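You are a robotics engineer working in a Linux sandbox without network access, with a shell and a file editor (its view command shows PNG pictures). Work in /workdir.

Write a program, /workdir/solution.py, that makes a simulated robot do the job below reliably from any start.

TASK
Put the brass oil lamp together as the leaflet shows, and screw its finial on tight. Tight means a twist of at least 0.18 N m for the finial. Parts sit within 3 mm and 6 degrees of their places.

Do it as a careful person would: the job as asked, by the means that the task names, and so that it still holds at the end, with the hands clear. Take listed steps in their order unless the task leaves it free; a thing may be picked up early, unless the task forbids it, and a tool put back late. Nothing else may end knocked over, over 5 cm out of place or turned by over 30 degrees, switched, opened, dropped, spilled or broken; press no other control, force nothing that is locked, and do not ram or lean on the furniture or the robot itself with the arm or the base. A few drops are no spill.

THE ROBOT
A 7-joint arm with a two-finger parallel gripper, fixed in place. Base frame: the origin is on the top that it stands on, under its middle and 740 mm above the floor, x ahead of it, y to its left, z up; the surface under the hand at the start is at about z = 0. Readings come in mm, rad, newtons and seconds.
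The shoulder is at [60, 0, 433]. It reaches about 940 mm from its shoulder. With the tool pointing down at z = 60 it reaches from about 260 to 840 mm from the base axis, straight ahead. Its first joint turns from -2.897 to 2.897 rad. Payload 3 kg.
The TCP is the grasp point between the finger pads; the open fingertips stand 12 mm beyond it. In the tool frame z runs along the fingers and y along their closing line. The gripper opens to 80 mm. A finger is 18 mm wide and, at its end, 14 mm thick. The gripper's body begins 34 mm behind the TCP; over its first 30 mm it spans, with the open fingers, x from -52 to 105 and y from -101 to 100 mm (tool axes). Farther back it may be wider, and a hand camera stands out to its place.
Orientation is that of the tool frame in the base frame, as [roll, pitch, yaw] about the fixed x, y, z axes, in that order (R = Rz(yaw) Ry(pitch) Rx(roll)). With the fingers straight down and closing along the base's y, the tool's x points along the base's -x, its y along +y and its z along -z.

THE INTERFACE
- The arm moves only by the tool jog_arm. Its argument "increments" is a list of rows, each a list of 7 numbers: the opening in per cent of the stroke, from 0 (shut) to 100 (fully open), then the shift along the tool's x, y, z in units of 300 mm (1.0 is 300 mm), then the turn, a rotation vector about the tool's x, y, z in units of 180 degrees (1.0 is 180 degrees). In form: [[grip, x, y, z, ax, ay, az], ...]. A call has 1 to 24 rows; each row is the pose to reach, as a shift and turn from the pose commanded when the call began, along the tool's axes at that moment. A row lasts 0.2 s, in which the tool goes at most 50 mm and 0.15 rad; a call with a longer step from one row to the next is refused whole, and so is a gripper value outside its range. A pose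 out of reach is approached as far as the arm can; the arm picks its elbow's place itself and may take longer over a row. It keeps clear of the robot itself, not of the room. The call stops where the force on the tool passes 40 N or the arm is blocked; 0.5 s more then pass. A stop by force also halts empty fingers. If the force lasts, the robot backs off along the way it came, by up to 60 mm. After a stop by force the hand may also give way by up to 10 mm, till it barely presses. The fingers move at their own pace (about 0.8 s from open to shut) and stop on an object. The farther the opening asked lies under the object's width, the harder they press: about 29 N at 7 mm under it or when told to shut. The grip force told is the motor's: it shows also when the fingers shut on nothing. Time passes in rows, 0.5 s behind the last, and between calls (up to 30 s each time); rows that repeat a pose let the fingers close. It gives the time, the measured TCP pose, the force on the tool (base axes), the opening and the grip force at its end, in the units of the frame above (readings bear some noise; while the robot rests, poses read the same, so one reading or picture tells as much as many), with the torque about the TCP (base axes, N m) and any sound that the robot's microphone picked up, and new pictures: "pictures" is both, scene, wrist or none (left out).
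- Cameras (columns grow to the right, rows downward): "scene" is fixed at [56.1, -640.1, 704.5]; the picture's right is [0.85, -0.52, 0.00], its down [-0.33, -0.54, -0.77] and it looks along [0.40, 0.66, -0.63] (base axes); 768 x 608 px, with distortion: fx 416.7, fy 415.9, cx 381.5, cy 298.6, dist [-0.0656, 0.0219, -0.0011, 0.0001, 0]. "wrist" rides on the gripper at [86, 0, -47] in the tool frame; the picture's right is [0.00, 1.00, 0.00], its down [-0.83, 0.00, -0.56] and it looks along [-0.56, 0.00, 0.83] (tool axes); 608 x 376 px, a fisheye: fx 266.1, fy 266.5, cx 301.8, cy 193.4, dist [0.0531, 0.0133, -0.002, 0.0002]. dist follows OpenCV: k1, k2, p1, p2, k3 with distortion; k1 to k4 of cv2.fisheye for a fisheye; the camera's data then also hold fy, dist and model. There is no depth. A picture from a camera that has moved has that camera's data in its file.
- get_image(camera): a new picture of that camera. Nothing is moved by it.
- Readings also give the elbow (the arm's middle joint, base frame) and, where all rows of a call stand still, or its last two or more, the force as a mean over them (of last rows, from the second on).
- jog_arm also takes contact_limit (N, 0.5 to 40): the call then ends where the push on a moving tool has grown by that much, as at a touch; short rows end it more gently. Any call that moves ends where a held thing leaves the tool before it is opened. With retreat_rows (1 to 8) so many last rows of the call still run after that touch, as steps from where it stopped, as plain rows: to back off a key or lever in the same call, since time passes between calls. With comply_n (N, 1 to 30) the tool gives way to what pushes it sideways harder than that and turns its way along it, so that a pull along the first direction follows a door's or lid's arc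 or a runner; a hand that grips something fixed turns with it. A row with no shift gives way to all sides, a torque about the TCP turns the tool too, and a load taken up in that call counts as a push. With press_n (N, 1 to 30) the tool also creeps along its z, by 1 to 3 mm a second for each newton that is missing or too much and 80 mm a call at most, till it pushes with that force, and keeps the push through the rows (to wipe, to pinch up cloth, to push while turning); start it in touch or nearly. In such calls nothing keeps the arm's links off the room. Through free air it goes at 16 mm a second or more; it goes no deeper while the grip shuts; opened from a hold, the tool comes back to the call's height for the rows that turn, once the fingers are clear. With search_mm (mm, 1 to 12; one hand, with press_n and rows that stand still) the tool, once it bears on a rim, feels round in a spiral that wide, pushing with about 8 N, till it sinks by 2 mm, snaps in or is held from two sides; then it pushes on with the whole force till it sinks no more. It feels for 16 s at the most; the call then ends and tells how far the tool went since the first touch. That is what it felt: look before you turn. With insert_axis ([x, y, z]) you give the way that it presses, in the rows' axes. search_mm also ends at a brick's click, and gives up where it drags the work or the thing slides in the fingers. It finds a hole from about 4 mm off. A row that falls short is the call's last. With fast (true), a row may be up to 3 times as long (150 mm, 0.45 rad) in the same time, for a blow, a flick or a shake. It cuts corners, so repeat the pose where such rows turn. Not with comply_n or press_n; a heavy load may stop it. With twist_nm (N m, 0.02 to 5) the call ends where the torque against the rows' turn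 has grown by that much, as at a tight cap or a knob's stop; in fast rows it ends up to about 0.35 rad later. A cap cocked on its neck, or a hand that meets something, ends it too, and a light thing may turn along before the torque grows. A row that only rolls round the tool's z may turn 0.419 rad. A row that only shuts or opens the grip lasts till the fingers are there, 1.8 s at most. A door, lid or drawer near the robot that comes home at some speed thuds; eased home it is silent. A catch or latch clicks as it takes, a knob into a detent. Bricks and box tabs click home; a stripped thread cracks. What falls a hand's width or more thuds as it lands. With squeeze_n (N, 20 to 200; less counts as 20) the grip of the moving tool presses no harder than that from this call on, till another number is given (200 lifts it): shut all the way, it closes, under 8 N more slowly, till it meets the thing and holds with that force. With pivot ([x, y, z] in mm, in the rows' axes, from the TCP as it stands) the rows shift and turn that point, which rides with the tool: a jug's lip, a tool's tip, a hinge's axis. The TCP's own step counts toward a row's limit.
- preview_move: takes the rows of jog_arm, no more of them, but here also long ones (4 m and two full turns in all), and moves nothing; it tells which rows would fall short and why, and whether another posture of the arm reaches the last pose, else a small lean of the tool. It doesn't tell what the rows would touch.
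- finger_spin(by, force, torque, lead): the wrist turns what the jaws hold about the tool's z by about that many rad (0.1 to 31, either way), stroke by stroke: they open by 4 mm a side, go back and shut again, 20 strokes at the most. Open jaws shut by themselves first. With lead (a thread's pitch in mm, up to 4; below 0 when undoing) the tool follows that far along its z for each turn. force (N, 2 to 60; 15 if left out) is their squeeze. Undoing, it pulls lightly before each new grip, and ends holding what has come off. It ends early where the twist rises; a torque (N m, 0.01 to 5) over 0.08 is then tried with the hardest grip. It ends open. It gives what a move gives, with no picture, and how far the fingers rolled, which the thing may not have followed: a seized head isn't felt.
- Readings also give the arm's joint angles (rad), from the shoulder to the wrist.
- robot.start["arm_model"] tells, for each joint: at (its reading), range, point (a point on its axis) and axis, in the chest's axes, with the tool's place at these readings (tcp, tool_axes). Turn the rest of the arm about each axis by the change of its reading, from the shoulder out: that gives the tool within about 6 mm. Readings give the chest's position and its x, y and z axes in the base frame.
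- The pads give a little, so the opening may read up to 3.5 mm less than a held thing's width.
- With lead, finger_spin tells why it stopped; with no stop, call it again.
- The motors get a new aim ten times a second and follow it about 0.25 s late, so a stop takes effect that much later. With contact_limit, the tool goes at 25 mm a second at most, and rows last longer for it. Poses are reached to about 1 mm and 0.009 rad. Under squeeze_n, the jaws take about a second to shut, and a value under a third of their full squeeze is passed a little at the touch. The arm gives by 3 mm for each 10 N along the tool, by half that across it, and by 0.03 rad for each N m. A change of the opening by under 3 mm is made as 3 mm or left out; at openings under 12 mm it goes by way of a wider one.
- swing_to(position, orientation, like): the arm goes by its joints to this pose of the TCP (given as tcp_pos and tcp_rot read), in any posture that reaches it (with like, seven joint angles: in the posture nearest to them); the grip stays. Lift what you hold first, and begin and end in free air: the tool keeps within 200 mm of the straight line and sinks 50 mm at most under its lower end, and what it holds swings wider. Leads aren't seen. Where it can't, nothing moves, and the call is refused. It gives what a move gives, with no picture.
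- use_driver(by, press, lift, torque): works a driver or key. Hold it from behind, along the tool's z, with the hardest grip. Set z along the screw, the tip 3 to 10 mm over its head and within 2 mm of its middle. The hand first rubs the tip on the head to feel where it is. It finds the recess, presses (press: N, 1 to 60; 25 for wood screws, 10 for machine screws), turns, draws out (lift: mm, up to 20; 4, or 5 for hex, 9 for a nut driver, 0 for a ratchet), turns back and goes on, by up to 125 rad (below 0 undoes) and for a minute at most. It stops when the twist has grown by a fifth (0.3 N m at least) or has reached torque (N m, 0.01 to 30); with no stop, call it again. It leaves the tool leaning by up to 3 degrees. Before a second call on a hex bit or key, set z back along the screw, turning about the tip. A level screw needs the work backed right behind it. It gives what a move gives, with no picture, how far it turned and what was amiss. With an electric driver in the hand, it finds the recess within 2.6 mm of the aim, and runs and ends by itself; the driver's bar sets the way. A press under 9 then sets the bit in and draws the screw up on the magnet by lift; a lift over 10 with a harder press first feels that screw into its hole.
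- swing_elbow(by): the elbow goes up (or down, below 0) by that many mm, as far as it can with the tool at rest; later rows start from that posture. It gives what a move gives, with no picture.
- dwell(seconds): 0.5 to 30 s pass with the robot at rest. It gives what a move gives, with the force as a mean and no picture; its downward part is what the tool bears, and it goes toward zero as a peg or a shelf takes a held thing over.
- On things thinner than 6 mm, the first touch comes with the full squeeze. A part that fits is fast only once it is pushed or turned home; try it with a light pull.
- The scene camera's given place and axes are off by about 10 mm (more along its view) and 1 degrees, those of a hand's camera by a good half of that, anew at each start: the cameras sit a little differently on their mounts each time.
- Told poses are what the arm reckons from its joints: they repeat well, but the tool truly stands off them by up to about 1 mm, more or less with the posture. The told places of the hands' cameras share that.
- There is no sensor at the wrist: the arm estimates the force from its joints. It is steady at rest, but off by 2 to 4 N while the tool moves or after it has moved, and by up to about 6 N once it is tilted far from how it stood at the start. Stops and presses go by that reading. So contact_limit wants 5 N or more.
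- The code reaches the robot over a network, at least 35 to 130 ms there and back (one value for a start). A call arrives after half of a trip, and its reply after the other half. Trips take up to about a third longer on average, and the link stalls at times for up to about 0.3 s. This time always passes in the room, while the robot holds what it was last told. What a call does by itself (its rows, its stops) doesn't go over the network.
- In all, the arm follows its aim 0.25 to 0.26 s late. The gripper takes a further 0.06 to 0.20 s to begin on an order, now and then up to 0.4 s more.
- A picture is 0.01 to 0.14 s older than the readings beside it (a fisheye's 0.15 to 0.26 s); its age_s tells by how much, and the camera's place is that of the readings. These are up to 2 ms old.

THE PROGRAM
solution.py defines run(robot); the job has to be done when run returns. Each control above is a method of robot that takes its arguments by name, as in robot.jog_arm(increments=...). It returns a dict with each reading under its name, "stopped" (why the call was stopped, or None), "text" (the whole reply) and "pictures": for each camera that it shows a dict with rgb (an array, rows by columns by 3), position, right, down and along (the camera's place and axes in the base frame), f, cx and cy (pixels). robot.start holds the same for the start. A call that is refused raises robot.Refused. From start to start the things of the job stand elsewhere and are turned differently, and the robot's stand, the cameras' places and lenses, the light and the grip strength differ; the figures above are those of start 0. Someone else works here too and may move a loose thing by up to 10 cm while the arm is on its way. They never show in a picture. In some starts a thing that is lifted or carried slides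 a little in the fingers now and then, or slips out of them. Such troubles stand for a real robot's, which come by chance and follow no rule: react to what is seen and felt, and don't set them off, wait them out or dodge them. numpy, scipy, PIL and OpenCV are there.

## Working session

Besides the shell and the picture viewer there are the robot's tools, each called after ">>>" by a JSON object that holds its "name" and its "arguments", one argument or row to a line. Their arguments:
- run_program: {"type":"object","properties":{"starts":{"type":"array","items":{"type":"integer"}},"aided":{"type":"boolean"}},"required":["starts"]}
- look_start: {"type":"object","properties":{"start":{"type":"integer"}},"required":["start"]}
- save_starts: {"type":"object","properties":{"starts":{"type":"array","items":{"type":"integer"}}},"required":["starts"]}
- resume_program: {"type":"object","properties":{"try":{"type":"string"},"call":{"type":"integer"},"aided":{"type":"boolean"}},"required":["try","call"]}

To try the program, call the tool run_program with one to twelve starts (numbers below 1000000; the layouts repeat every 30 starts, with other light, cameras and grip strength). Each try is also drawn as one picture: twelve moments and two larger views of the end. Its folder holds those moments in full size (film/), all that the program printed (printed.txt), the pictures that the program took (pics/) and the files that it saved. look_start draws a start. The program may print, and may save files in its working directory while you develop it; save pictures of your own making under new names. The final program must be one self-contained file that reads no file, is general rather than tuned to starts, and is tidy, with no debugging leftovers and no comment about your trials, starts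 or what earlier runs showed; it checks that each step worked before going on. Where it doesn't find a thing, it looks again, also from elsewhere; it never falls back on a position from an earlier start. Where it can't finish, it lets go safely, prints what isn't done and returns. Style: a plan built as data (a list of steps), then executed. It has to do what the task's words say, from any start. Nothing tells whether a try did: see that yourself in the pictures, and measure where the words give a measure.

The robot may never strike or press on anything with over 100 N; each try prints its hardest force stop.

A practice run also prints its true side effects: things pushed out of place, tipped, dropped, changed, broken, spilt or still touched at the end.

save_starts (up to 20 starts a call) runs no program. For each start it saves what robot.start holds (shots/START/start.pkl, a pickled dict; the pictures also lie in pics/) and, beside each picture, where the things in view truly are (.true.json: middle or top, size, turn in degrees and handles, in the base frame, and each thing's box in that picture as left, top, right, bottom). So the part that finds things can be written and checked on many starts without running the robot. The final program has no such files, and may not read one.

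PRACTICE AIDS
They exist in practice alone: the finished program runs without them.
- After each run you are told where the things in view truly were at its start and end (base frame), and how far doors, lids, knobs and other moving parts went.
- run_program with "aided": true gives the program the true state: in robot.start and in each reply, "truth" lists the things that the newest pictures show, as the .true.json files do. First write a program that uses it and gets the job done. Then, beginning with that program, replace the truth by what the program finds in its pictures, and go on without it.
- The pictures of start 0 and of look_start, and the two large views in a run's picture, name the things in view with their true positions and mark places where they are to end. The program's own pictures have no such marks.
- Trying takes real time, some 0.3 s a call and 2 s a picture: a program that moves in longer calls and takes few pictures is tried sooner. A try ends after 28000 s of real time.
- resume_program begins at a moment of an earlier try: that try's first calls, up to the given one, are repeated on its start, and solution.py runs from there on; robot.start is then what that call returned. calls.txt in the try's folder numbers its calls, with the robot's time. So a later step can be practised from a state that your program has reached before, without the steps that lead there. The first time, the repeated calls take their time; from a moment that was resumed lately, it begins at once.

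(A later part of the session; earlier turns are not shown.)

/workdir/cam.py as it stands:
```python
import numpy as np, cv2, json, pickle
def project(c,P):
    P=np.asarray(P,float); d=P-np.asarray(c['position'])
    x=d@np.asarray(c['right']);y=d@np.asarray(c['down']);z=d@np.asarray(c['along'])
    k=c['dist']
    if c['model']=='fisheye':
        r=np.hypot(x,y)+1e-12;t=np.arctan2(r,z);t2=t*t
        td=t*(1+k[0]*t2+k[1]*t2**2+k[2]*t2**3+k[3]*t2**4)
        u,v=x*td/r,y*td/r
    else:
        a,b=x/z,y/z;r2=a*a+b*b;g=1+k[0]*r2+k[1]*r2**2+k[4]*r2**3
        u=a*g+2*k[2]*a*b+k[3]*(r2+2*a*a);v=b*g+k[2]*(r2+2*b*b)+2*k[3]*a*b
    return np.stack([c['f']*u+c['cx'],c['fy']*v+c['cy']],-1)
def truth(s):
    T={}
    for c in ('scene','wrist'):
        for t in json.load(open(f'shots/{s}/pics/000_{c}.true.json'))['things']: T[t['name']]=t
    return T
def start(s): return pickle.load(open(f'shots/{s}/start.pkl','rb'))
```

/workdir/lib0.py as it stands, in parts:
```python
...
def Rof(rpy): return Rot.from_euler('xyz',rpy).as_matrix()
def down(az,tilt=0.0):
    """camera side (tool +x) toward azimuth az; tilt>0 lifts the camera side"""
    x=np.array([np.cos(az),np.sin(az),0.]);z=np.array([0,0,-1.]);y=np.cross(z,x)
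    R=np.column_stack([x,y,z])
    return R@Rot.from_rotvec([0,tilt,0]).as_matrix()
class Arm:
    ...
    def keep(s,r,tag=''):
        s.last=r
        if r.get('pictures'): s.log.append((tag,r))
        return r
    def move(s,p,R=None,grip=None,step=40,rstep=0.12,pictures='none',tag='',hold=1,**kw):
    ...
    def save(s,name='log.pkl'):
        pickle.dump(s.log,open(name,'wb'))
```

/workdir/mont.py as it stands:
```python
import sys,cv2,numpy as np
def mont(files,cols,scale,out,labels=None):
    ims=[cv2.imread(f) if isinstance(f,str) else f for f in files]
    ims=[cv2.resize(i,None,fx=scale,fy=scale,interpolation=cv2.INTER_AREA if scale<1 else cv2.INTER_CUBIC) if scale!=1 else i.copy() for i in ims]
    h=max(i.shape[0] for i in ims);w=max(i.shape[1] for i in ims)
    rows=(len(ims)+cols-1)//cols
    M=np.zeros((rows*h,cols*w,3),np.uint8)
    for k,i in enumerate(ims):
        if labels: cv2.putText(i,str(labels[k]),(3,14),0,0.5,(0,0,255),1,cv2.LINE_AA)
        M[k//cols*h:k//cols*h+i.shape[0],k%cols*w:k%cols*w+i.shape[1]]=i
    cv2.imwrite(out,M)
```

```bash
cd /workdir; ls -la runs/004_start0 runs/004_start0/pics | head -70; head -30 runs/004_start0/printed.txt; cat runs/004_start0/calls.txt | head
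```

```text
runs/004_start0:
total 13244
drwxr-xr-x 4 agent agent     4096 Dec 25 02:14 .
drwxr-xr-x 4 agent agent     4096 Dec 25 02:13 ..
-rw-r--r-- 1 agent agent      294 Jan  1  1970 calls.txt
drwxr-xr-x 2 agent agent     4096 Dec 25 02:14 film
-rw-r--r-- 1 agent agent  1058033 Jan  1  1970 film.png
-rw-r--r-- 1 agent agent 12469308 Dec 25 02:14 log.pkl
drwxr-xr-x 2 agent agent     4096 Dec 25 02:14 pics
-rw-r--r-- 1 agent agent     3408 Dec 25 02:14 printed.txt
-rw-r--r-- 1 agent agent     2615 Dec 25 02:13 solution.py

runs/004_start0/pics:
total 6860
drwxr-xr-x 2 agent agent   4096 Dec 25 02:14 .
drwxr-xr-x 4 agent agent   4096 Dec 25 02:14 ..
-rw-r--r-- 1 agent agent    273 Jan  1  1970 000_scene.json
-rw-r--r-- 1 agent agent 711896 Jan  1  1970 000_scene.png
-rw-r--r-- 1 agent agent    267 Jan  1  1970 000_wrist.json
-rw-r--r-- 1 agent agent 327209 Jan  1  1970 000_wrist.png
-rw-r--r-- 1 agent agent    273 Jan  1  1970 002_scene.json
-rw-r--r-- 1 agent agent 714188 Jan  1  1970 002_scene.png
-rw-r--r-- 1 agent agent    269 Jan  1  1970 002_wrist.json
-rw-r--r-- 1 agent agent 338671 Jan  1  1970 002_wrist.png
-rw-r--r-- 1 agent agent    273 Jan  1  1970 003_scene.json
-rw-r--r-- 1 agent agent 705183 Jan  1  1970 003_scene.png
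-rw-r--r-- 1 agent agent    270 Jan  1  1970 003_wrist.json
-rw-r--r-- 1 agent agent 329150 Jan  1  1970 003_wrist.png
-rw-r--r-- 1 agent agent    272 Jan  1  1970 004_scene.json
-rw-r--r-- 1 agent agent 709076 Jan  1  1970 004_scene.png
-rw-r--r-- 1 agent agent    273 Jan  1  1970 004_wrist.json
-rw-r--r-- 1 agent agent 323258 Jan  1  1970 004_wrist.png
-rw-r--r-- 1 agent agent    269 Jan  1  1970 006_wrist.json
-rw-r--r-- 1 agent agent 312606 Jan  1  1970 006_wrist.png
-rw-r--r-- 1 agent agent    269 Jan  1  1970 008_wrist.json
-rw-r--r-- 1 agent agent 298577 Jan  1  1970 008_wrist.png
-rw-r--r-- 1 agent agent    268 Jan  1  1970 009_wrist.json
-rw-r--r-- 1 agent agent 290140 Jan  1  1970 009_wrist.png
-rw-r--r-- 1 agent agent    268 Jan  1  1970 012_wrist.json
-rw-r--r-- 1 agent agent 314098 Jan  1  1970 012_wrist.png
-rw-r--r-- 1 agent agent    265 Jan  1  1970 013_wrist.json
-rw-r--r-- 1 agent agent 304537 Jan  1  1970 013_wrist.png
-rw-r--r-- 1 agent agent    265 Jan  1  1970 014_wrist.json
-rw-r--r-- 1 agent agent 298164 Jan  1  1970 014_wrist.png
-rw-r--r-- 1 agent agent    268 Jan  1  1970 017_wrist.json
-rw-r--r-- 1 agent agent 325713 Jan  1  1970 017_wrist.png
-rw-r--r-- 1 agent agent    266 Jan  1  1970 018_wrist.json
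-rw-r--r-- 1 agent agent 312731 Jan  1  1970 018_wrist.png
-rw-r--r-- 1 agent agent    264 Jan  1  1970 019_wrist.json
-rw-r--r-- 1 agent agent 299202 Jan  1  1970 019_wrist.png
/workdir/runs/004_start0 True ['.link', 'solution.py', 'printed.txt', 'pics']
{'name': 'lamp foot', 'centre': [405.0, 174.0, 103.0], 'size': [120.0, 120.0, 207.0], 'yaw': 129.0, 'tilt': 0, 'foot_top_z': [0.0, 207.0]}
time: 1.5
tcp_pos: [301.4, 344.1, 360.4]
tcp_rot: [3.142, 0.0, 3.14]
contact_force: [2.7, 0.2, 0.9]
moment: [0.23, 0.28, 0.04]
finger_gap: 80.1
finger_force: 0.1
joint angles: [0.89, -0.288, 0.07, 2.58, 0.026, 0.85, 0.941]
elbow: [49.1, -5.0, 759.0]
joints allow a turn about the tool's z of: [1.222, -5.411]
chest position: [-0.1, -0.1, 433.1]
chest axes: [[1.0, 0.0, 0.0], [0.0, 1.0, 0.0], [0.0, 0.0, 1.0]]
['stopped', 'text', 'time', 'tcp_pos', 'tcp_rot', 'contact_force', 'moment', 'finger_gap', 'finger_force', 'joint angles', 'elbow', "joints allow a turn about the tool's z of", 'chest position', 'chest axes', 'truth', 'pictures']
time: 4.7
tcp_pos: [420.1, -99.5, 449.4]
tcp_rot: [3.142, -0.002, 3.14]
contact_force: [1.1, 0.5, 0.4]
moment: [0.2, 0.18, 0.13]
finger_gap: 80.1
finger_force: 0.1
joint angles: [0.422, -0.684, -0.607, 2.548, -0.396, 1.211, 0.077]
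elbow: [-54.9, -103.0, 720.8]
joints allow a turn about the tool's z of: [3.316, -4.363]
chest position: [-0.1, -0.1, 433.1]
chest axes: [[1.0, -0.0001, 0.0], [0.0001, 1.0, 0.0], [0.0, 0.0, 1.0]]
time: 7.6
tcp_pos: [230.0, -420.3, 469.5]
tcp_rot: [-3.141, -0.002, -2.239]
1 1.5 s jog_arm
2 4.7 s jog_arm
3 7.6 s jog_arm
4 11.3 s jog_arm
5 14.0 s jog_arm
6 16.5 s jog_arm
7 19.5 s jog_arm
8 20.7 s jog_arm
9 22.6 s jog_arm
10 25.8 s jog_arm
```

```bash
cd /workdir; python3 - <<'E'
from mont import *
P='runs/004_start0/pics/'
mont([P+'003_scene.png',P+'004_scene.png'],2,1,'tmp/a.png')
mont([P+f'{k:03d}_wrist.png' for k in (8,9,13,14,18,19)],2,1,'tmp/b.png')
E
```

```text
(no output)
```

View /workdir/tmp/a.png

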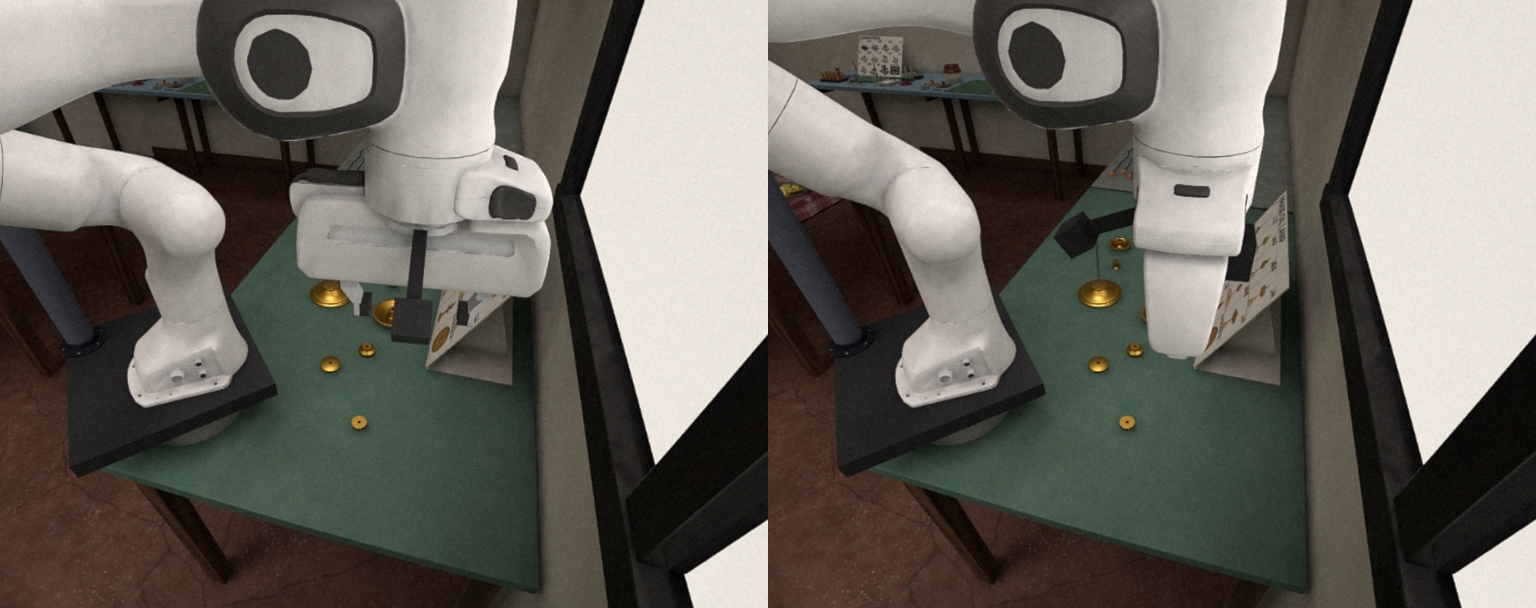

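View /workdir/tmp/b.png

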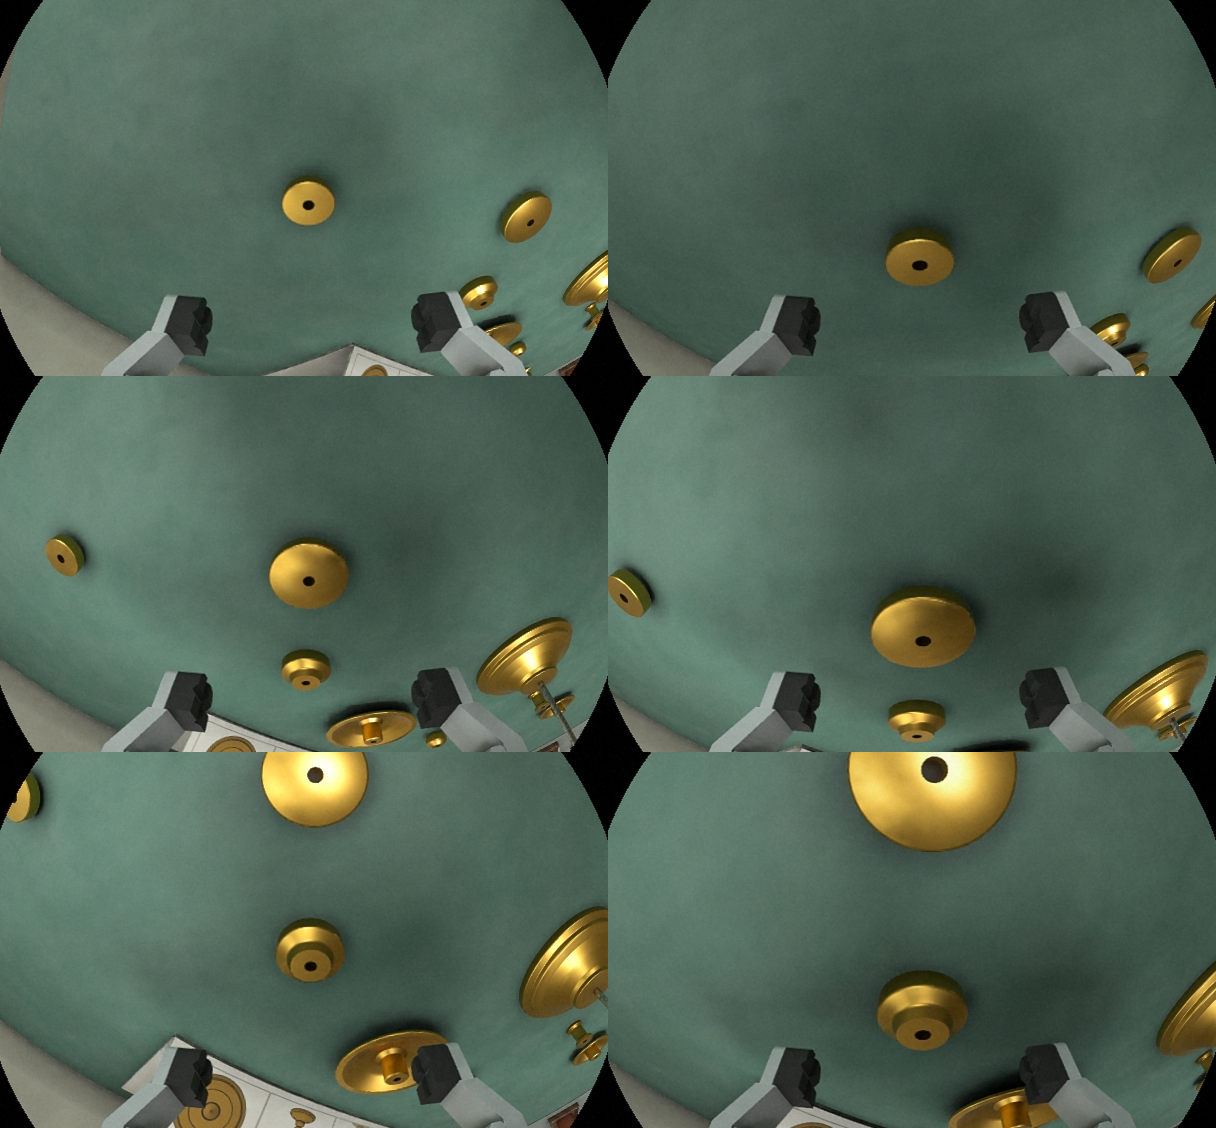

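```bash
cd /workdir; cat > kin0.py <<'E'
import numpy as np
from scipy.spatial.transform import Rotation as Rot
DH=[(0,433,0),(0,0,-np.pi/2),(0,316,np.pi/2),(82.5,0,np.pi/2),(-82.5,384,-np.pi/2),(0,0,np.pi/2),(88,0,np.pi/2)]
def frames(q,s7=1,o7=np.pi/4,L=207.1,yaw=0):
    q=np.array(q,float).copy();q[3]=-q[3];q[5]=np.pi-q[5];q[6]=s7*q[6]+o7
    T=np.eye(4);T[0,3]=60;F=[]
    for (a,d,al),t in zip(DH,q):
        ca,sa,ct,st=np.cos(al),np.sin(al),np.cos(t),np.sin(t)
        T=T@np.array([[ct,-st,0,a],[st*ca,ct*ca,-sa,-d*sa],[st*sa,ct*sa,ca,d*ca],[0,0,0,1]]);F.append(T)
    E=np.eye(4);E[2,3]=L;E[:3,:3]=Rot.from_rotvec([0,0,yaw]).as_matrix()
    F.append(T@E);return F
E
python3 - <<'E'
from kin0 import *
from cam import *
import pickle
L=pickle.load(open('runs/004_start0/log.pkl','rb'))
for tag,r in L[:3]+L[-5:]:
    F=frames(r['joint angles'])
    R=Rot.from_euler('xyz',r['tcp_rot']).as_matrix()
    print((F[-1][:3,3]-r['tcp_pos']).round(1),Rot.from_matrix(F[-1][:3,:3].T@R).as_rotvec().round(3),(F[3][:3,3]-r['elbow']).round(1))
    w=r['pictures']['wrist']
    print('   cam',(R.T@(w['position']-r['tcp_pos'])).round(2),(R.T@w['along']).round(4),(R.T@w['right']).round(4),w['age_s'])
for s in range(12):
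    d=start(s);R=Rot.from_euler('xyz',d['tcp_rot']).as_matrix();w=d['pictures']['wrist']
    print(s,(R.T@(w['position']-d['tcp_pos'])).round(2),(R.T@w['along']).round(4),(R.T@w['right']).round(4),w['f'],w['cx'],w['cy'],w['dist'],d['chest position'],d['arm_model']['point'][0])
from mont import mont
ims=[]
for s in (0,2,3,6,7,10,11,12):
    c=start(s)['pictures']['scene']
    X,Y=np.meshgrid(np.arange(-300,300,1.5),np.arange(300,-300,-1.5))
    uv=project(c,np.stack([X,Y,X*0+100],-1)).astype(np.float32)
    im=cv2.remap(c['rgb'][...,::-1].copy(),uv[...,0],uv[...,1],cv2.INTER_LINEAR)
    im=np.clip(im*1.6,0,255).astype(np.uint8)
    for g in range(-200,300,100):
        k=int((g+300)/1.5);im[::4,k]=(0,255,255);im[k,::4]=(0,255,255)
    ims.append(im)
mont(ims,4,1,'tmp/a.png',(0,2,3,6,7,10,11,12))
E
```

```text
[ 0.2 -0.4  0.3] [-2.000e-03  1.000e-03  2.355e+00] [-0.1 -0.2 -0.1]
   cam [ 86.2    0.54 -47.53] [-0.5642 -0.0012  0.8257] [-0.      1.      0.0014] 0.194
[ 0.1  0.4 -0.2] [-0.000e+00  2.000e-03  2.357e+00] [ 0.4  0.1 -0.3]
   cam [ 85.52   0.7  -47.43] [-5.632e-01 -5.000e-04  8.264e-01] [5.0000e-04 1.0001e+00 9.0000e-04] 0.2
[ 0.3  0.1 -0.1] [-1.000e-03 -2.000e-03  2.357e+00] [ 0.6 -0.3 -0.2]
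   cam [ 86.37   0.24 -47.54] [-5.636e-01  1.000e-04  8.260e-01] [-1.e-04  1.e+00 -2.e-04] 0.192
[-0.   0.1 -0.2] [-1.000e-03  0.000e+00  2.355e+00] [ 0.2 -0.2  0.1]
   cam [ 86.09   0.51 -47.33] [-0.5637 -0.0012  0.826 ] [-9.e-04  1.e+00  9.e-04] 0.189
[ 0.4  0.1 -0.5] [ 1.000e-03 -0.000e+00  2.359e+00] [-0.5 -0.   0.3]
   cam [ 86.07   0.19 -47.6 ] [-5.624e-01 -3.000e-04  8.269e-01] [2.e-04 1.e+00 4.e-04] 0.174
[ 0.2 -0.  -0.1] [ 0.    -0.     2.358] [ 0.6 -0.6  0. ]
   cam [ 86.3    0.17 -47.4 ] [-0.5635 -0.001   0.8262] [3.0e-04 1.0e+00 1.3e-03] 0.182
[-0.1  0.2  0. ] [ 1.000e-03 -1.000e-03  2.357e+00] [-0.6  0.3  0.1]
   cam [ 86.21   0.58 -47.67] [-0.5623 -0.0014  0.8269] [4.0e-04 1.0e+00 1.9e-03] 0.197
[ 0.  -0.3  0.1] [1.000e-03 1.000e-03 2.356e+00] [-0.  -0.   0.3]
   cam [ 86.21   0.17 -47.57] [-5.624e-01  2.000e-04  8.268e-01] [6.e-04 1.e+00 2.e-04] 0.194
0 [ 86.3    0.69 -47.5 ] [-5.632e-01 -1.000e-04  8.263e-01] [3.e-04 1.e+00 4.e-04] 266.1 301.8 193.4 [ 0.0531  0.0133 -0.002   0.0002] [-0.1, -0.1, 433.1] [60.0, 0.0, 0.0]
1 [ 85.99  -0.76 -47.56] [-0.5628  0.0012  0.8266] [ 3.0e-04  1.0e+00 -1.2e-03] 266.1 301.8 193.4 [ 0.0531  0.0133 -0.002   0.0002] [0.0, 0.1, 433.0] [60.0, 0.0, 0.0]
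2 [ 85.1    0.69 -47.5 ] [-5.622e-01  5.000e-04  8.270e-01] [ 2.e-04  1.e+00 -6.e-04] 266.1 301.8 193.4 [ 0.0531  0.0133 -0.002   0.0002] [-0.2, 0.1, 432.8] [60.0, 0.0, 0.0]
3 [ 85.2    0.64 -47.7 ] [-0.5606  0.0014  0.8281] [ 2.0e-04  1.0e+00 -1.5e-03] 266.1 301.8 193.4 [ 0.0531  0.0133 -0.002   0.0002] [0.1, -0.1, 433.0] [60.0, 0.0, 0.0]
4 [ 84.8    0.33 -47.5 ] [-5.628e-01  2.000e-04  8.266e-01] [-2.e-04  1.e+00 -4.e-04] 266.1 301.8 193.4 [ 0.0531  0.0133 -0.002   0.0002] [0.1, -0.1, 433.1] [60.0, 0.0, 0.0]
5 [ 86.     0.58 -47.6 ] [-5.630e-01 -7.000e-04  8.264e-01] [3.0e-04 1.0e+00 1.1e-03] 266.1 301.8 193.4 [ 0.0531  0.0133 -0.002   0.0002] [0.1, -0.0, 433.0] [60.0, 0.0, 0.0]
6 [ 85.39  -0.68 -47.23] [-5.623e-01 -1.000e-04  8.270e-01] [-7.e-04  1.e+00 -4.e-04] 266.1 301.8 193.4 [ 0.0531  0.0133 -0.002   0.0002] [0.1, -0.1, 432.9] [60.0, 0.0, 0.0]
7 [ 85.4   -0.78 -47.6 ] [-5.623e-01  7.000e-04  8.269e-01] [-0.0015  1.     -0.0018] 266.1 301.8 193.4 [ 0.0531  0.0133 -0.002   0.0002] [0.1, 0.1, 432.9] [60.0, 0.0, 0.0]
8 [ 85.9    0.77 -47.6 ] [-0.5627 -0.0018  0.8266] [-9.0e-04  1.0e+00  1.5e-03] 266.1 301.8 193.4 [ 0.0531  0.0133 -0.002   0.0002] [0.0, -0.0, 433.1] [60.0, 0.0, 0.0]
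9 [ 86.2   -0.51 -47.5 ] [-5.629e-01  5.000e-04  8.266e-01] [ 6.e-04  1.e+00 -1.e-04] 266.1 301.8 193.4 [ 0.0531  0.0133 -0.002   0.0002] [0.1, -0.0, 433.1] [60.0, 0.0, 0.0]
10 [ 86.2   -0.58 -47.7 ] [-5.630e-01  2.000e-04  8.265e-01] [1.e-04 1.e+00 0.e+00] 266.1 301.8 193.4 [ 0.0531  0.0133 -0.002   0.0002] [-0.0, 0.0, 433.0] [60.0, 0.0, 0.0]
11 [ 85.     0.14 -47.6 ] [-5.622e-01 -3.000e-04  8.270e-01] [-9.e-04  1.e+00 -3.e-04] 266.1 301.8 193.4 [ 0.0531  0.0133 -0.002   0.0002] [-0.2, 0.0, 432.9] [60.0, 0.0, 0.0]
```

View /workdir/tmp/a.png

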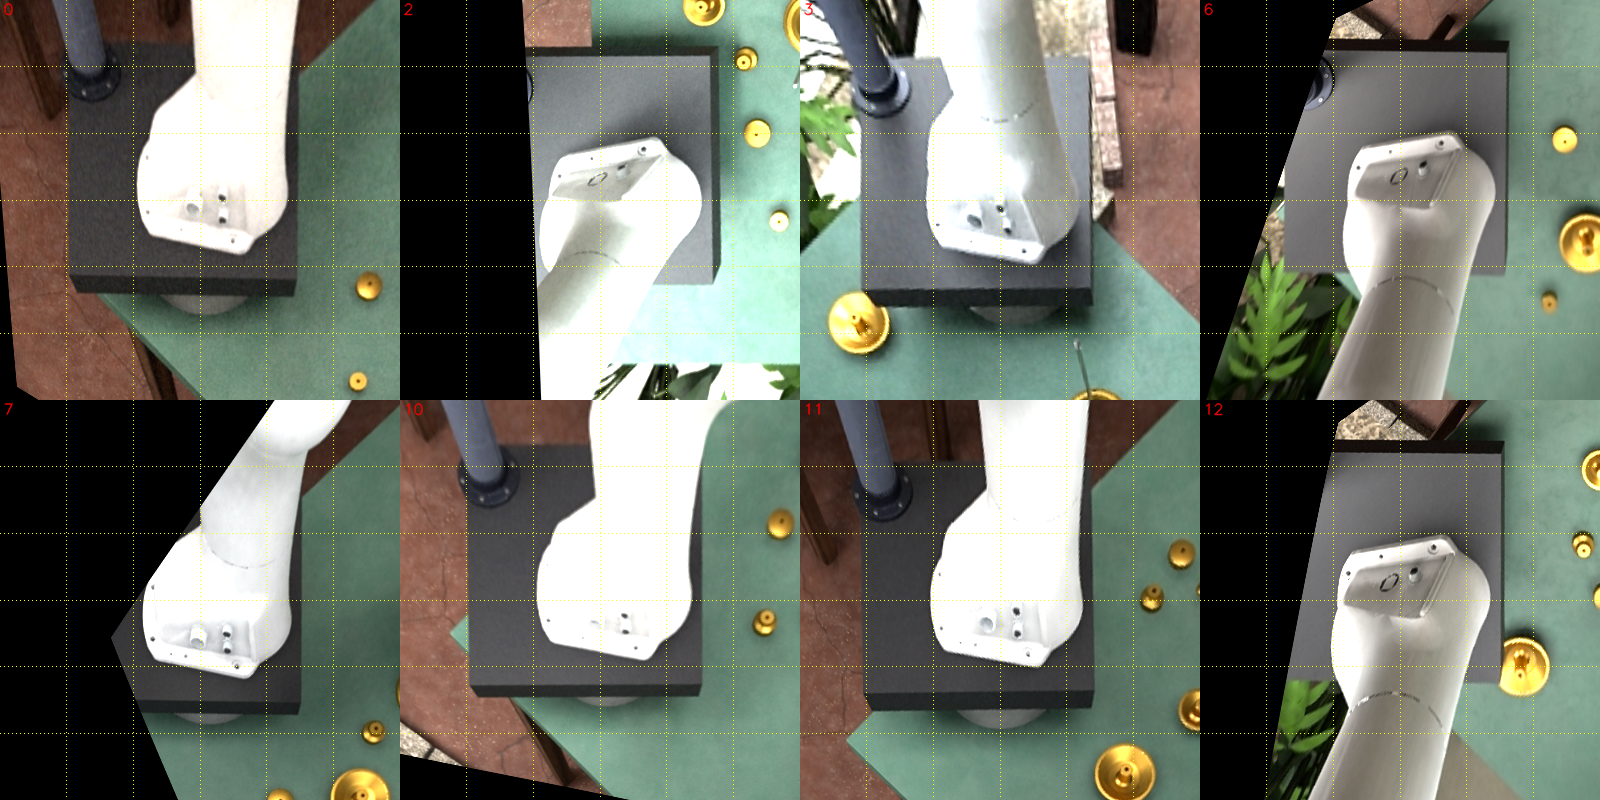

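```bash
cd /workdir; cat > explore.py <<'E'
def box(x,y,z,s=12):
    g=np.meshgrid(*[np.linspace(a,b,max(2,int((b-a)/s)+1)) for a,b in (x,y,z)])
    return np.stack(g,-1).reshape(-1,3)
HAND=np.vstack([box((-32,32),(-104,104),(-110,-34)),box((-52,-30),(-25,25),(-100,-34)),box((65,108),(-18,18),(-80,-28)),
  box((-10,10),(38,60),(-34,12)),box((-10,10),(-60,-38),(-34,12)),box((-50,50),(-90,90),(-260,-100),20)])
def clear(p,R,T):
    P=p+HAND@R.T;d=P[:,2].min()
    for n,t in T.items():
        c=np.array(t['centre']);r=np.hypot(*(P[:,:2]-c[:2]).T)
        if n=='leaflet':
            y=np.radians(t['yaw']);Q=(P-c)@Rot.from_rotvec([0,0,y]).as_matrix()
            d=min(d,(np.abs(Q)-np.array(t['size'])/2).max(1).min())
        elif n=='lamp foot':
            d=min(d,np.maximum(r-60,P[:,2]-34).min(),np.maximum(r-10,P[:,2]-210).min())
        else: d=min(d,np.maximum(r-max(t['size'])/2,P[:,2]-t['foot_top_z'][1]).min())
    d=min(d,(np.abs(P-[-22,50,50])-[175,172,50]).max(1).min())
    return d
def run(robot):
    a=Arm(robot)
    T={t['name']:t for t in robot.start['truth']}
    T['leaflet']=dict(centre=[678,-82,133],size=[420,193,265],yaw=-138)
    r=a.move(a.p+[0,0,80],pictures='both')
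    T.update({t['name']:t for t in r['truth']})
    for k in range(3):
        r=robot.dwell(seconds=0.5);i=robot.get_image(camera='wrist');print(r['tcp_pos'],r['tcp_rot'],r['joint angles'],i['pictures']['wrist']['position'],i['pictures']['wrist']['along'],list(i))
    sc=robot.start['pictures']['scene']
    for off,ang in ((-40,0),(60,0),(0,0.6),(0,-0.6)):
        y=sc['along'];z=sc['down'];R=np.column_stack([np.cross(y,z),y,z])
        R=Rot.from_matrix(R@Rot.from_rotvec([0,0,ang]).as_matrix()).as_matrix()
        P=sc['position']+330*y+60*z+off*sc['right']
        try:
            a.keep(robot.swing_to(position=list(P),orientation=list(Rot.from_matrix(R).as_euler('xyz'))))
            a.move(P,R,pictures='scene',tag='hand')
        except robot.Refused as e: print(e)
    for n in ['finial','small oil dish','ball piece','vase piece','spool piece','lamp foot','cone piece','disc piece','bell piece','large oil dish']:
        t=T[n];c=np.array(t['centre']);b=np.arctan2(c[1],c[0]-60)
        dist={'lamp foot':135,'large oil dish':110,'small oil dish':90}.get(n,65)
        cand=[]
        for az in np.arange(0,2*np.pi,np.pi/12):
            R=down(az,-0.6);cam=np.array([c[0]+dist*np.cos(az),c[1]+dist*np.sin(az),38+(20 if n=='lamp foot' else 0)]);p=cam-R@[86,0,-47]
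            cl=min(clear(p+[0,0,h],R,T) for h in range(0,280,20))
            w=p-R[:,2]*207;rr=np.hypot(w[0]-60,w[1])
            if cl>6 and 330<rr<700 : cand.append((az,p,R))
        if n=='finial': cand.sort(key=lambda q:abs(np.cos(q[0]-np.radians(t['yaw']))))
        print(n,len(cand))
        use=cand[:1]+cand[len(cand)//2:len(cand)//2+1] if n!='finial' else cand[:1]+cand[-1:]
        for az,p,R in use:
            try:
                a.keep(robot.swing_to(position=[p[0],p[1],380],orientation=list(Rot.from_matrix(R).as_euler('xyz')),like=[b,0,0,2.2,0,0.9,-0.8]))
            except robot.Refused as e: print(e);continue
            a.move(p+[0,0,100],R,pictures='wrist',tag=n)
            r=a.move(p,R,pictures='wrist',tag=n);print(n,az,(a.p-p).round(1),r['joint angles'])
            a.move([p[0],p[1],380],R)
    a.save()
E
cat lib0.py explore.py > solution.py
```

```text
(no output)
```

>>> {"name": "run_program", "arguments": {
  "starts": [12],
  "aided": true
}}

```text
start 12: the program ran to its end; ended at 153 s after 68 calls; force stops 0; side effects: none; picture: runs/005_start12/film.png
truly, at the start (base frame, mm): lamp foot middle [476.0, 79.0, 103.0], turned -153.0 degrees; bell piece middle [280.0, -8.0, 9.0], turned -168.0 degrees; vase piece middle [731.0, 270.0, 15.0], turned -6.0 degrees; disc piece middle [322.0, -103.0, 6.0], turned -146.0 degrees; spool piece middle [566.0, 196.0, 12.0], turned -32.0 degrees; large oil dish middle [168.0, -223.0, 13.0], turned -146.0 degrees; ball piece middle [527.0, 289.0, 10.0], turned 103.0 degrees; small oil dish middle [312.0, 131.0, 11.0], turned -60.0 degrees; cone piece middle [373.0, -21.0, 6.0], turned 38.0 degrees; finial middle [338.0, 323.0, 14.0], turned -177.0 degrees; leaflet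 middle [678.0, -82.0, 133.0], turned -138.0 degrees
truly, at the end (base frame, mm): lamp foot middle [476.0, 79.0, 103.0], turned -153.0 degrees; bell piece middle [280.0, -8.0, 9.0], turned -168.0 degrees; vase piece middle [731.0, 270.0, 15.0], turned -6.0 degrees; disc piece middle [322.0, -103.0, 6.0], turned -146.0 degrees; spool piece middle [566.0, 196.0, 12.0], turned -32.0 degrees; large oil dish middle [168.0, -223.0, 13.0], turned -146.0 degrees; ball piece middle [527.0, 289.0, 10.0], turned 103.0 degrees; small oil dish middle [312.0, 131.0, 11.0], turned -60.0 degrees; cone piece middle [373.0, -21.0, 6.0], turned 38.0 degrees; finial middle [338.0, 323.0, 14.0], turned -177.0 degrees
[483.9, -34.5, 384.8] [3.141, 0.0, -3.141] [0.162, -0.319, -0.239, 2.532, -0.094, 0.922, -0.009] [397.9 -34.1 432.3] [ 0.5629 -0.0012 -0.8265] ['stopped', 'text', 'taken', 'truth', 'pictures']
[483.9, -34.5, 384.8] [3.141, 0.0, -3.141] [0.162, -0.319, -0.239, 2.532, -0.094, 0.922, -0.009] [397.9 -34.1 432.3] [ 0.563  -0.0012 -0.8264] ['stopped', 'text', 'taken', 'truth', 'pictures']
[483.9, -34.5, 384.8] [3.141, 0.0, -3.141] [0.162, -0.319, -0.239, 2.532, -0.094, 0.922, -0.009] [397.9 -34.1 432.3] [ 0.563  -0.0012 -0.8265] ['stopped', 'text', 'taken', 'truth', 'pictures']
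finial 24
finial 1.5707963267948966 [ 0.1  0.4 -0.6] [-0.272, 1.436, 1.129, 2.147, -1.529, 1.703, -2.868]
it found no way there; nothing moved
small oil dish 5
small oil dish 0.5235987755982988 [-0.7 -0.7  0.3] [2.149, -1.435, -2.087, 2.452, -1.41, 1.518, -2.292]
small oil dish 1.0471975511965976 [-0.4 -0.1 -0.3] [2.265, -1.442, -2.065, 2.478, -1.567, 1.682, -2.595]
ball piece 24
ball piece 0.0 [ 0.3  0.  -0.2] [-0.337, 1.288, 0.915, 1.726, -0.735, 1.211, -2.238]
ball piece 3.141592653589793 [ 0.6  0.1 -0.3] [-1.984, -1.028, 2.646, 2.182, 0.185, -0.379, 0.778]
vase piece 7
vase piece 2.356194490192345 [-0.3  0.4  0.1] [1.138, 1.546, -0.969, 1.332, 0.723, 0.602, 1.136]
vase piece 3.141592653589793 [-0.8 -0.1  0. ] [0.799, 1.269, -0.412, 1.443, 0.744, -0.007, 0.014]
spool piece 14
spool piece 0.0 [-0.2 -0.2 -0.3] [-0.529, 1.316, 0.953, 1.719, -0.833, 1.309, -2.34]
spool piece 2.356194490192345 [-0.6 -0.4  0.4] [-1.688, -1.295, 2.327, 2.061, 1.033, 0.243, 0.826]
lamp foot 0
cone piece 0
disc piece 1
disc piece 4.974188368183839 [ 0.4 -0.1  0.4] [1.47, -0.939, -2.442, 2.658, -0.913, 0.506, -1.895]
disc piece 4.974188368183839 [-0.1  0.7  0.2] [1.538, -0.894, -2.473, 2.669, -0.798, 0.463, -1.97]
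bell piece 0
large oil dish 8
large oil dish 4.1887902047863905 [-0.3  0.5 -0.2] [0.389, -1.112, -2.334, 2.625, -1.161, 0.761, -1.812]
large oil dish 5.235987755982988 [-0.   0.2  0.2] [0.569, -1.36, -2.119, 2.498, -1.398, 1.449, -2.304]
```

```bash
cd /workdir; python3 - <<'E'
from cam import *
from mont import mont
from lib0 import Rof
L=pickle.load(open('runs/005_start12/log.pkl','rb'))
T=truth(12)
ims=[];lab=[]
hs=[r for t,r in L if t=='hand']
mont([r['pictures']['scene']['rgb'][40:460,170:600,::-1] for r in hs],4,1.1,'tmp/b.png')
for t,r in L:
    if t in T and r['tcp_pos'][2]<100:
        c=r['pictures']['wrist'];C=np.array(T[t]['centre']);d=C-c['position'];D=np.linalg.norm(d);d/=D
        e=np.cross(d,[0,0,1]);e/=np.linalg.norm(e);u=np.cross(e,d)
        h=max(T[t]['size'])*0.75
        U,V=np.meshgrid(np.linspace(-h,h,400),np.linspace(h*.75,-h*.75,300))
        uv=project(c,C+U[...,None]*e+V[...,None]*u).astype(np.float32)
        ims.append(cv2.remap(c['rgb'][...,::-1].copy(),uv[...,0],uv[...,1],cv2.INTER_CUBIC));lab.append(t)
mont(ims,4,1,'tmp/a.png',lab)
E
```

```text
(no output)
```

View /workdir/tmp/a.png

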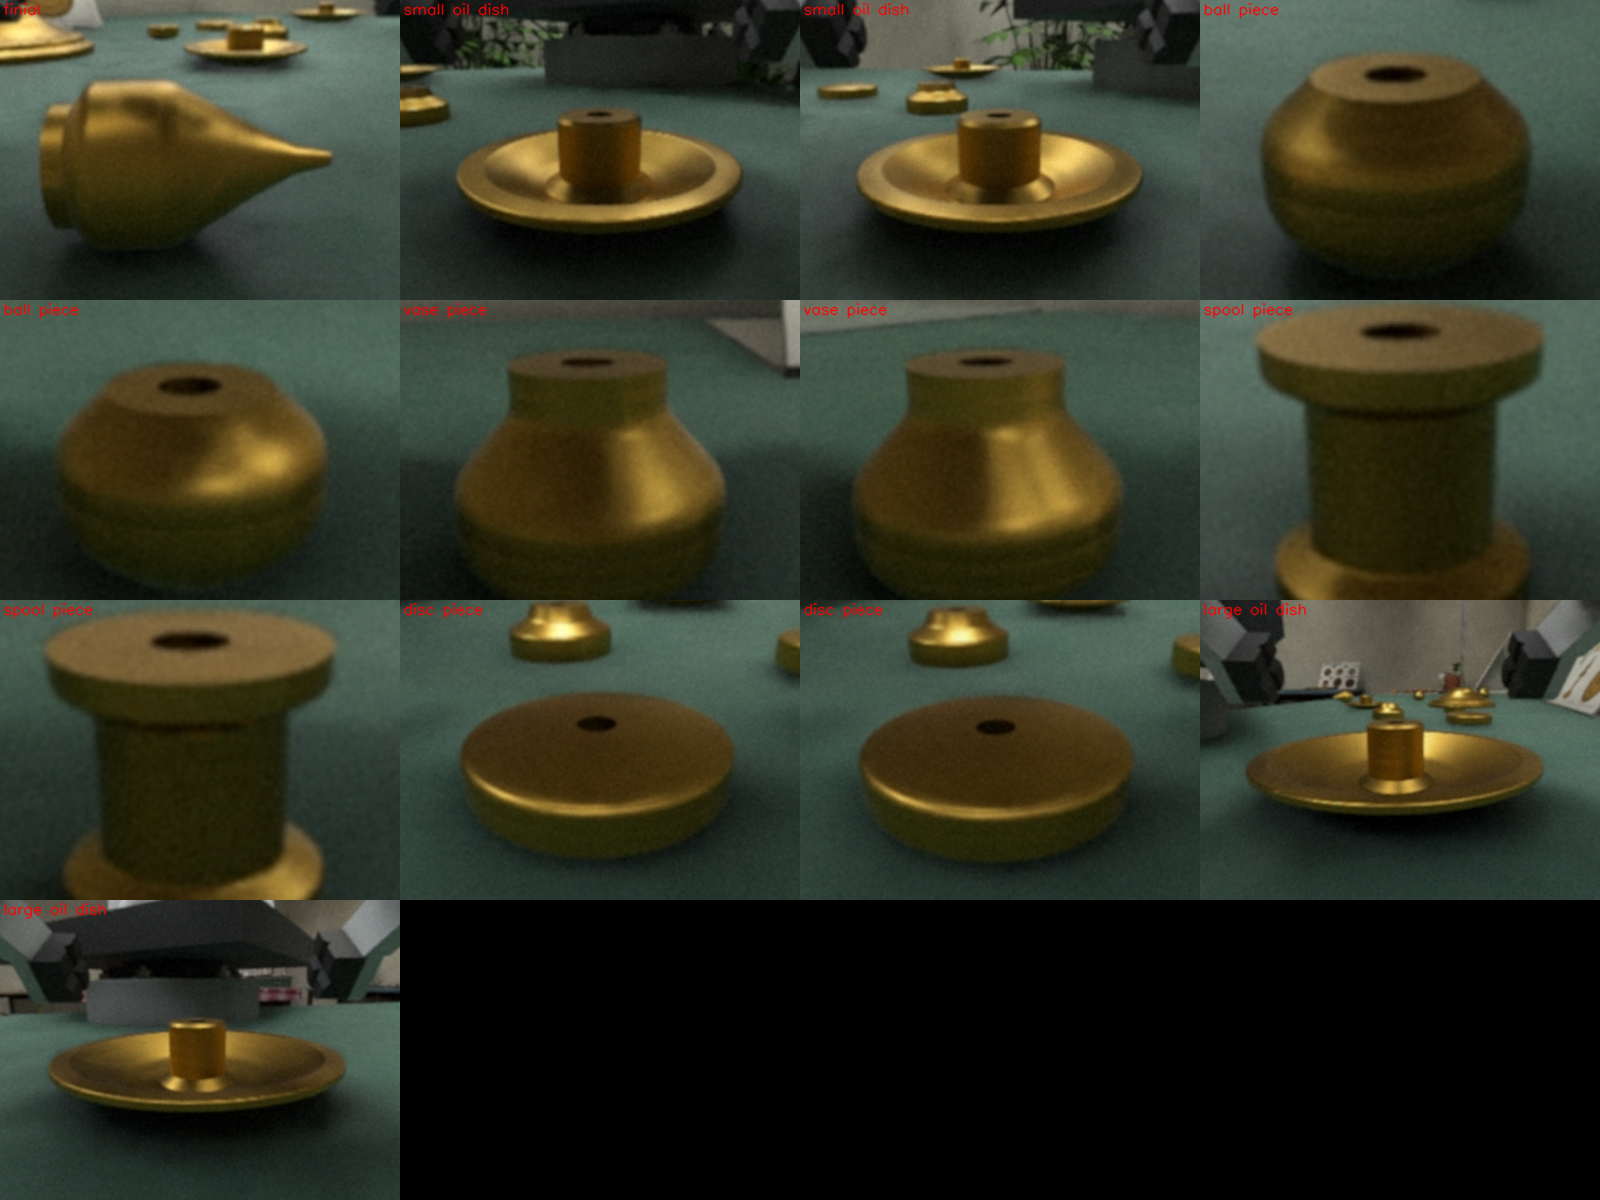

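View /workdir/tmp/b.png

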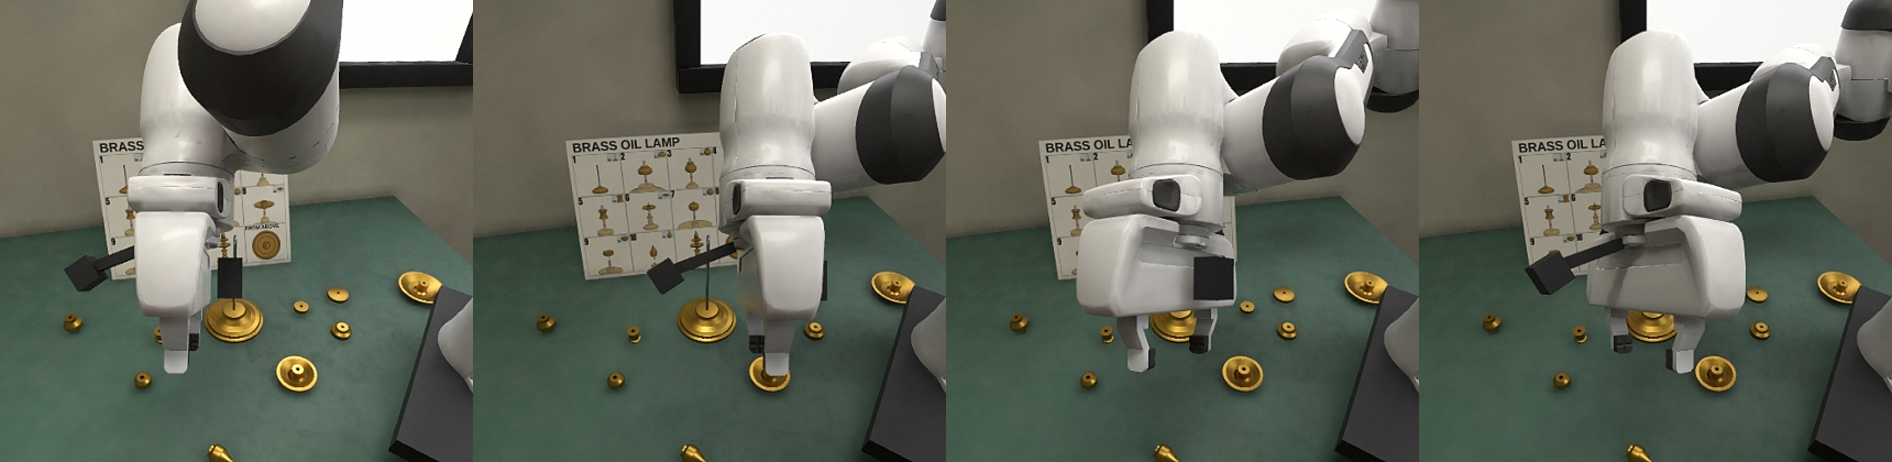

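```bash
cd /workdir; python3 - <<'E'
from cam import *
from mont import mont
from lib0 import Rof
L=pickle.load(open('runs/005_start12/log.pkl','rb'))
hs=[r for t,r in L if t=='hand']
ims=[]
for r,y0 in ((hs[0],0),(hs[1],0),(hs[0],-45)):
    c=r['pictures']['scene'];R=Rof(r['tcp_rot']);p=np.array(r['tcp_pos'])
    print(R.T@(c['position']-p))
    X,Z=np.meshgrid(np.arange(130,-80,-1/3),np.arange(-180,40,1/3))
    uv=project(c,p+np.stack([X,X*0+y0,Z],-1)@R.T).astype(np.float32)
    im=cv2.remap(c['rgb'][...,::-1].copy(),uv[...,0],uv[...,1],cv2.INTER_CUBIC)
    for g in range(-60,130,20):
        k=(130-g)*3;im[::5,k]=(0,255,255);cv2.putText(im,str(g),(k-8,655),0,0.4,(0,0,255))
    for g in range(-160,40,20):
        k=(g+180)*3;im[k,::5]=(0,255,255);cv2.putText(im,str(g),(0,k),0,0.4,(0,0,255))
    ims.append(im)
mont(ims,3,1,'tmp/a.png')
E
```

```text
[ -40.12381393 -329.84009899  -57.74113482]
[  59.71812325 -330.62166974  -58.51399192]
[ -40.12381393 -329.84009899  -57.74113482]
```

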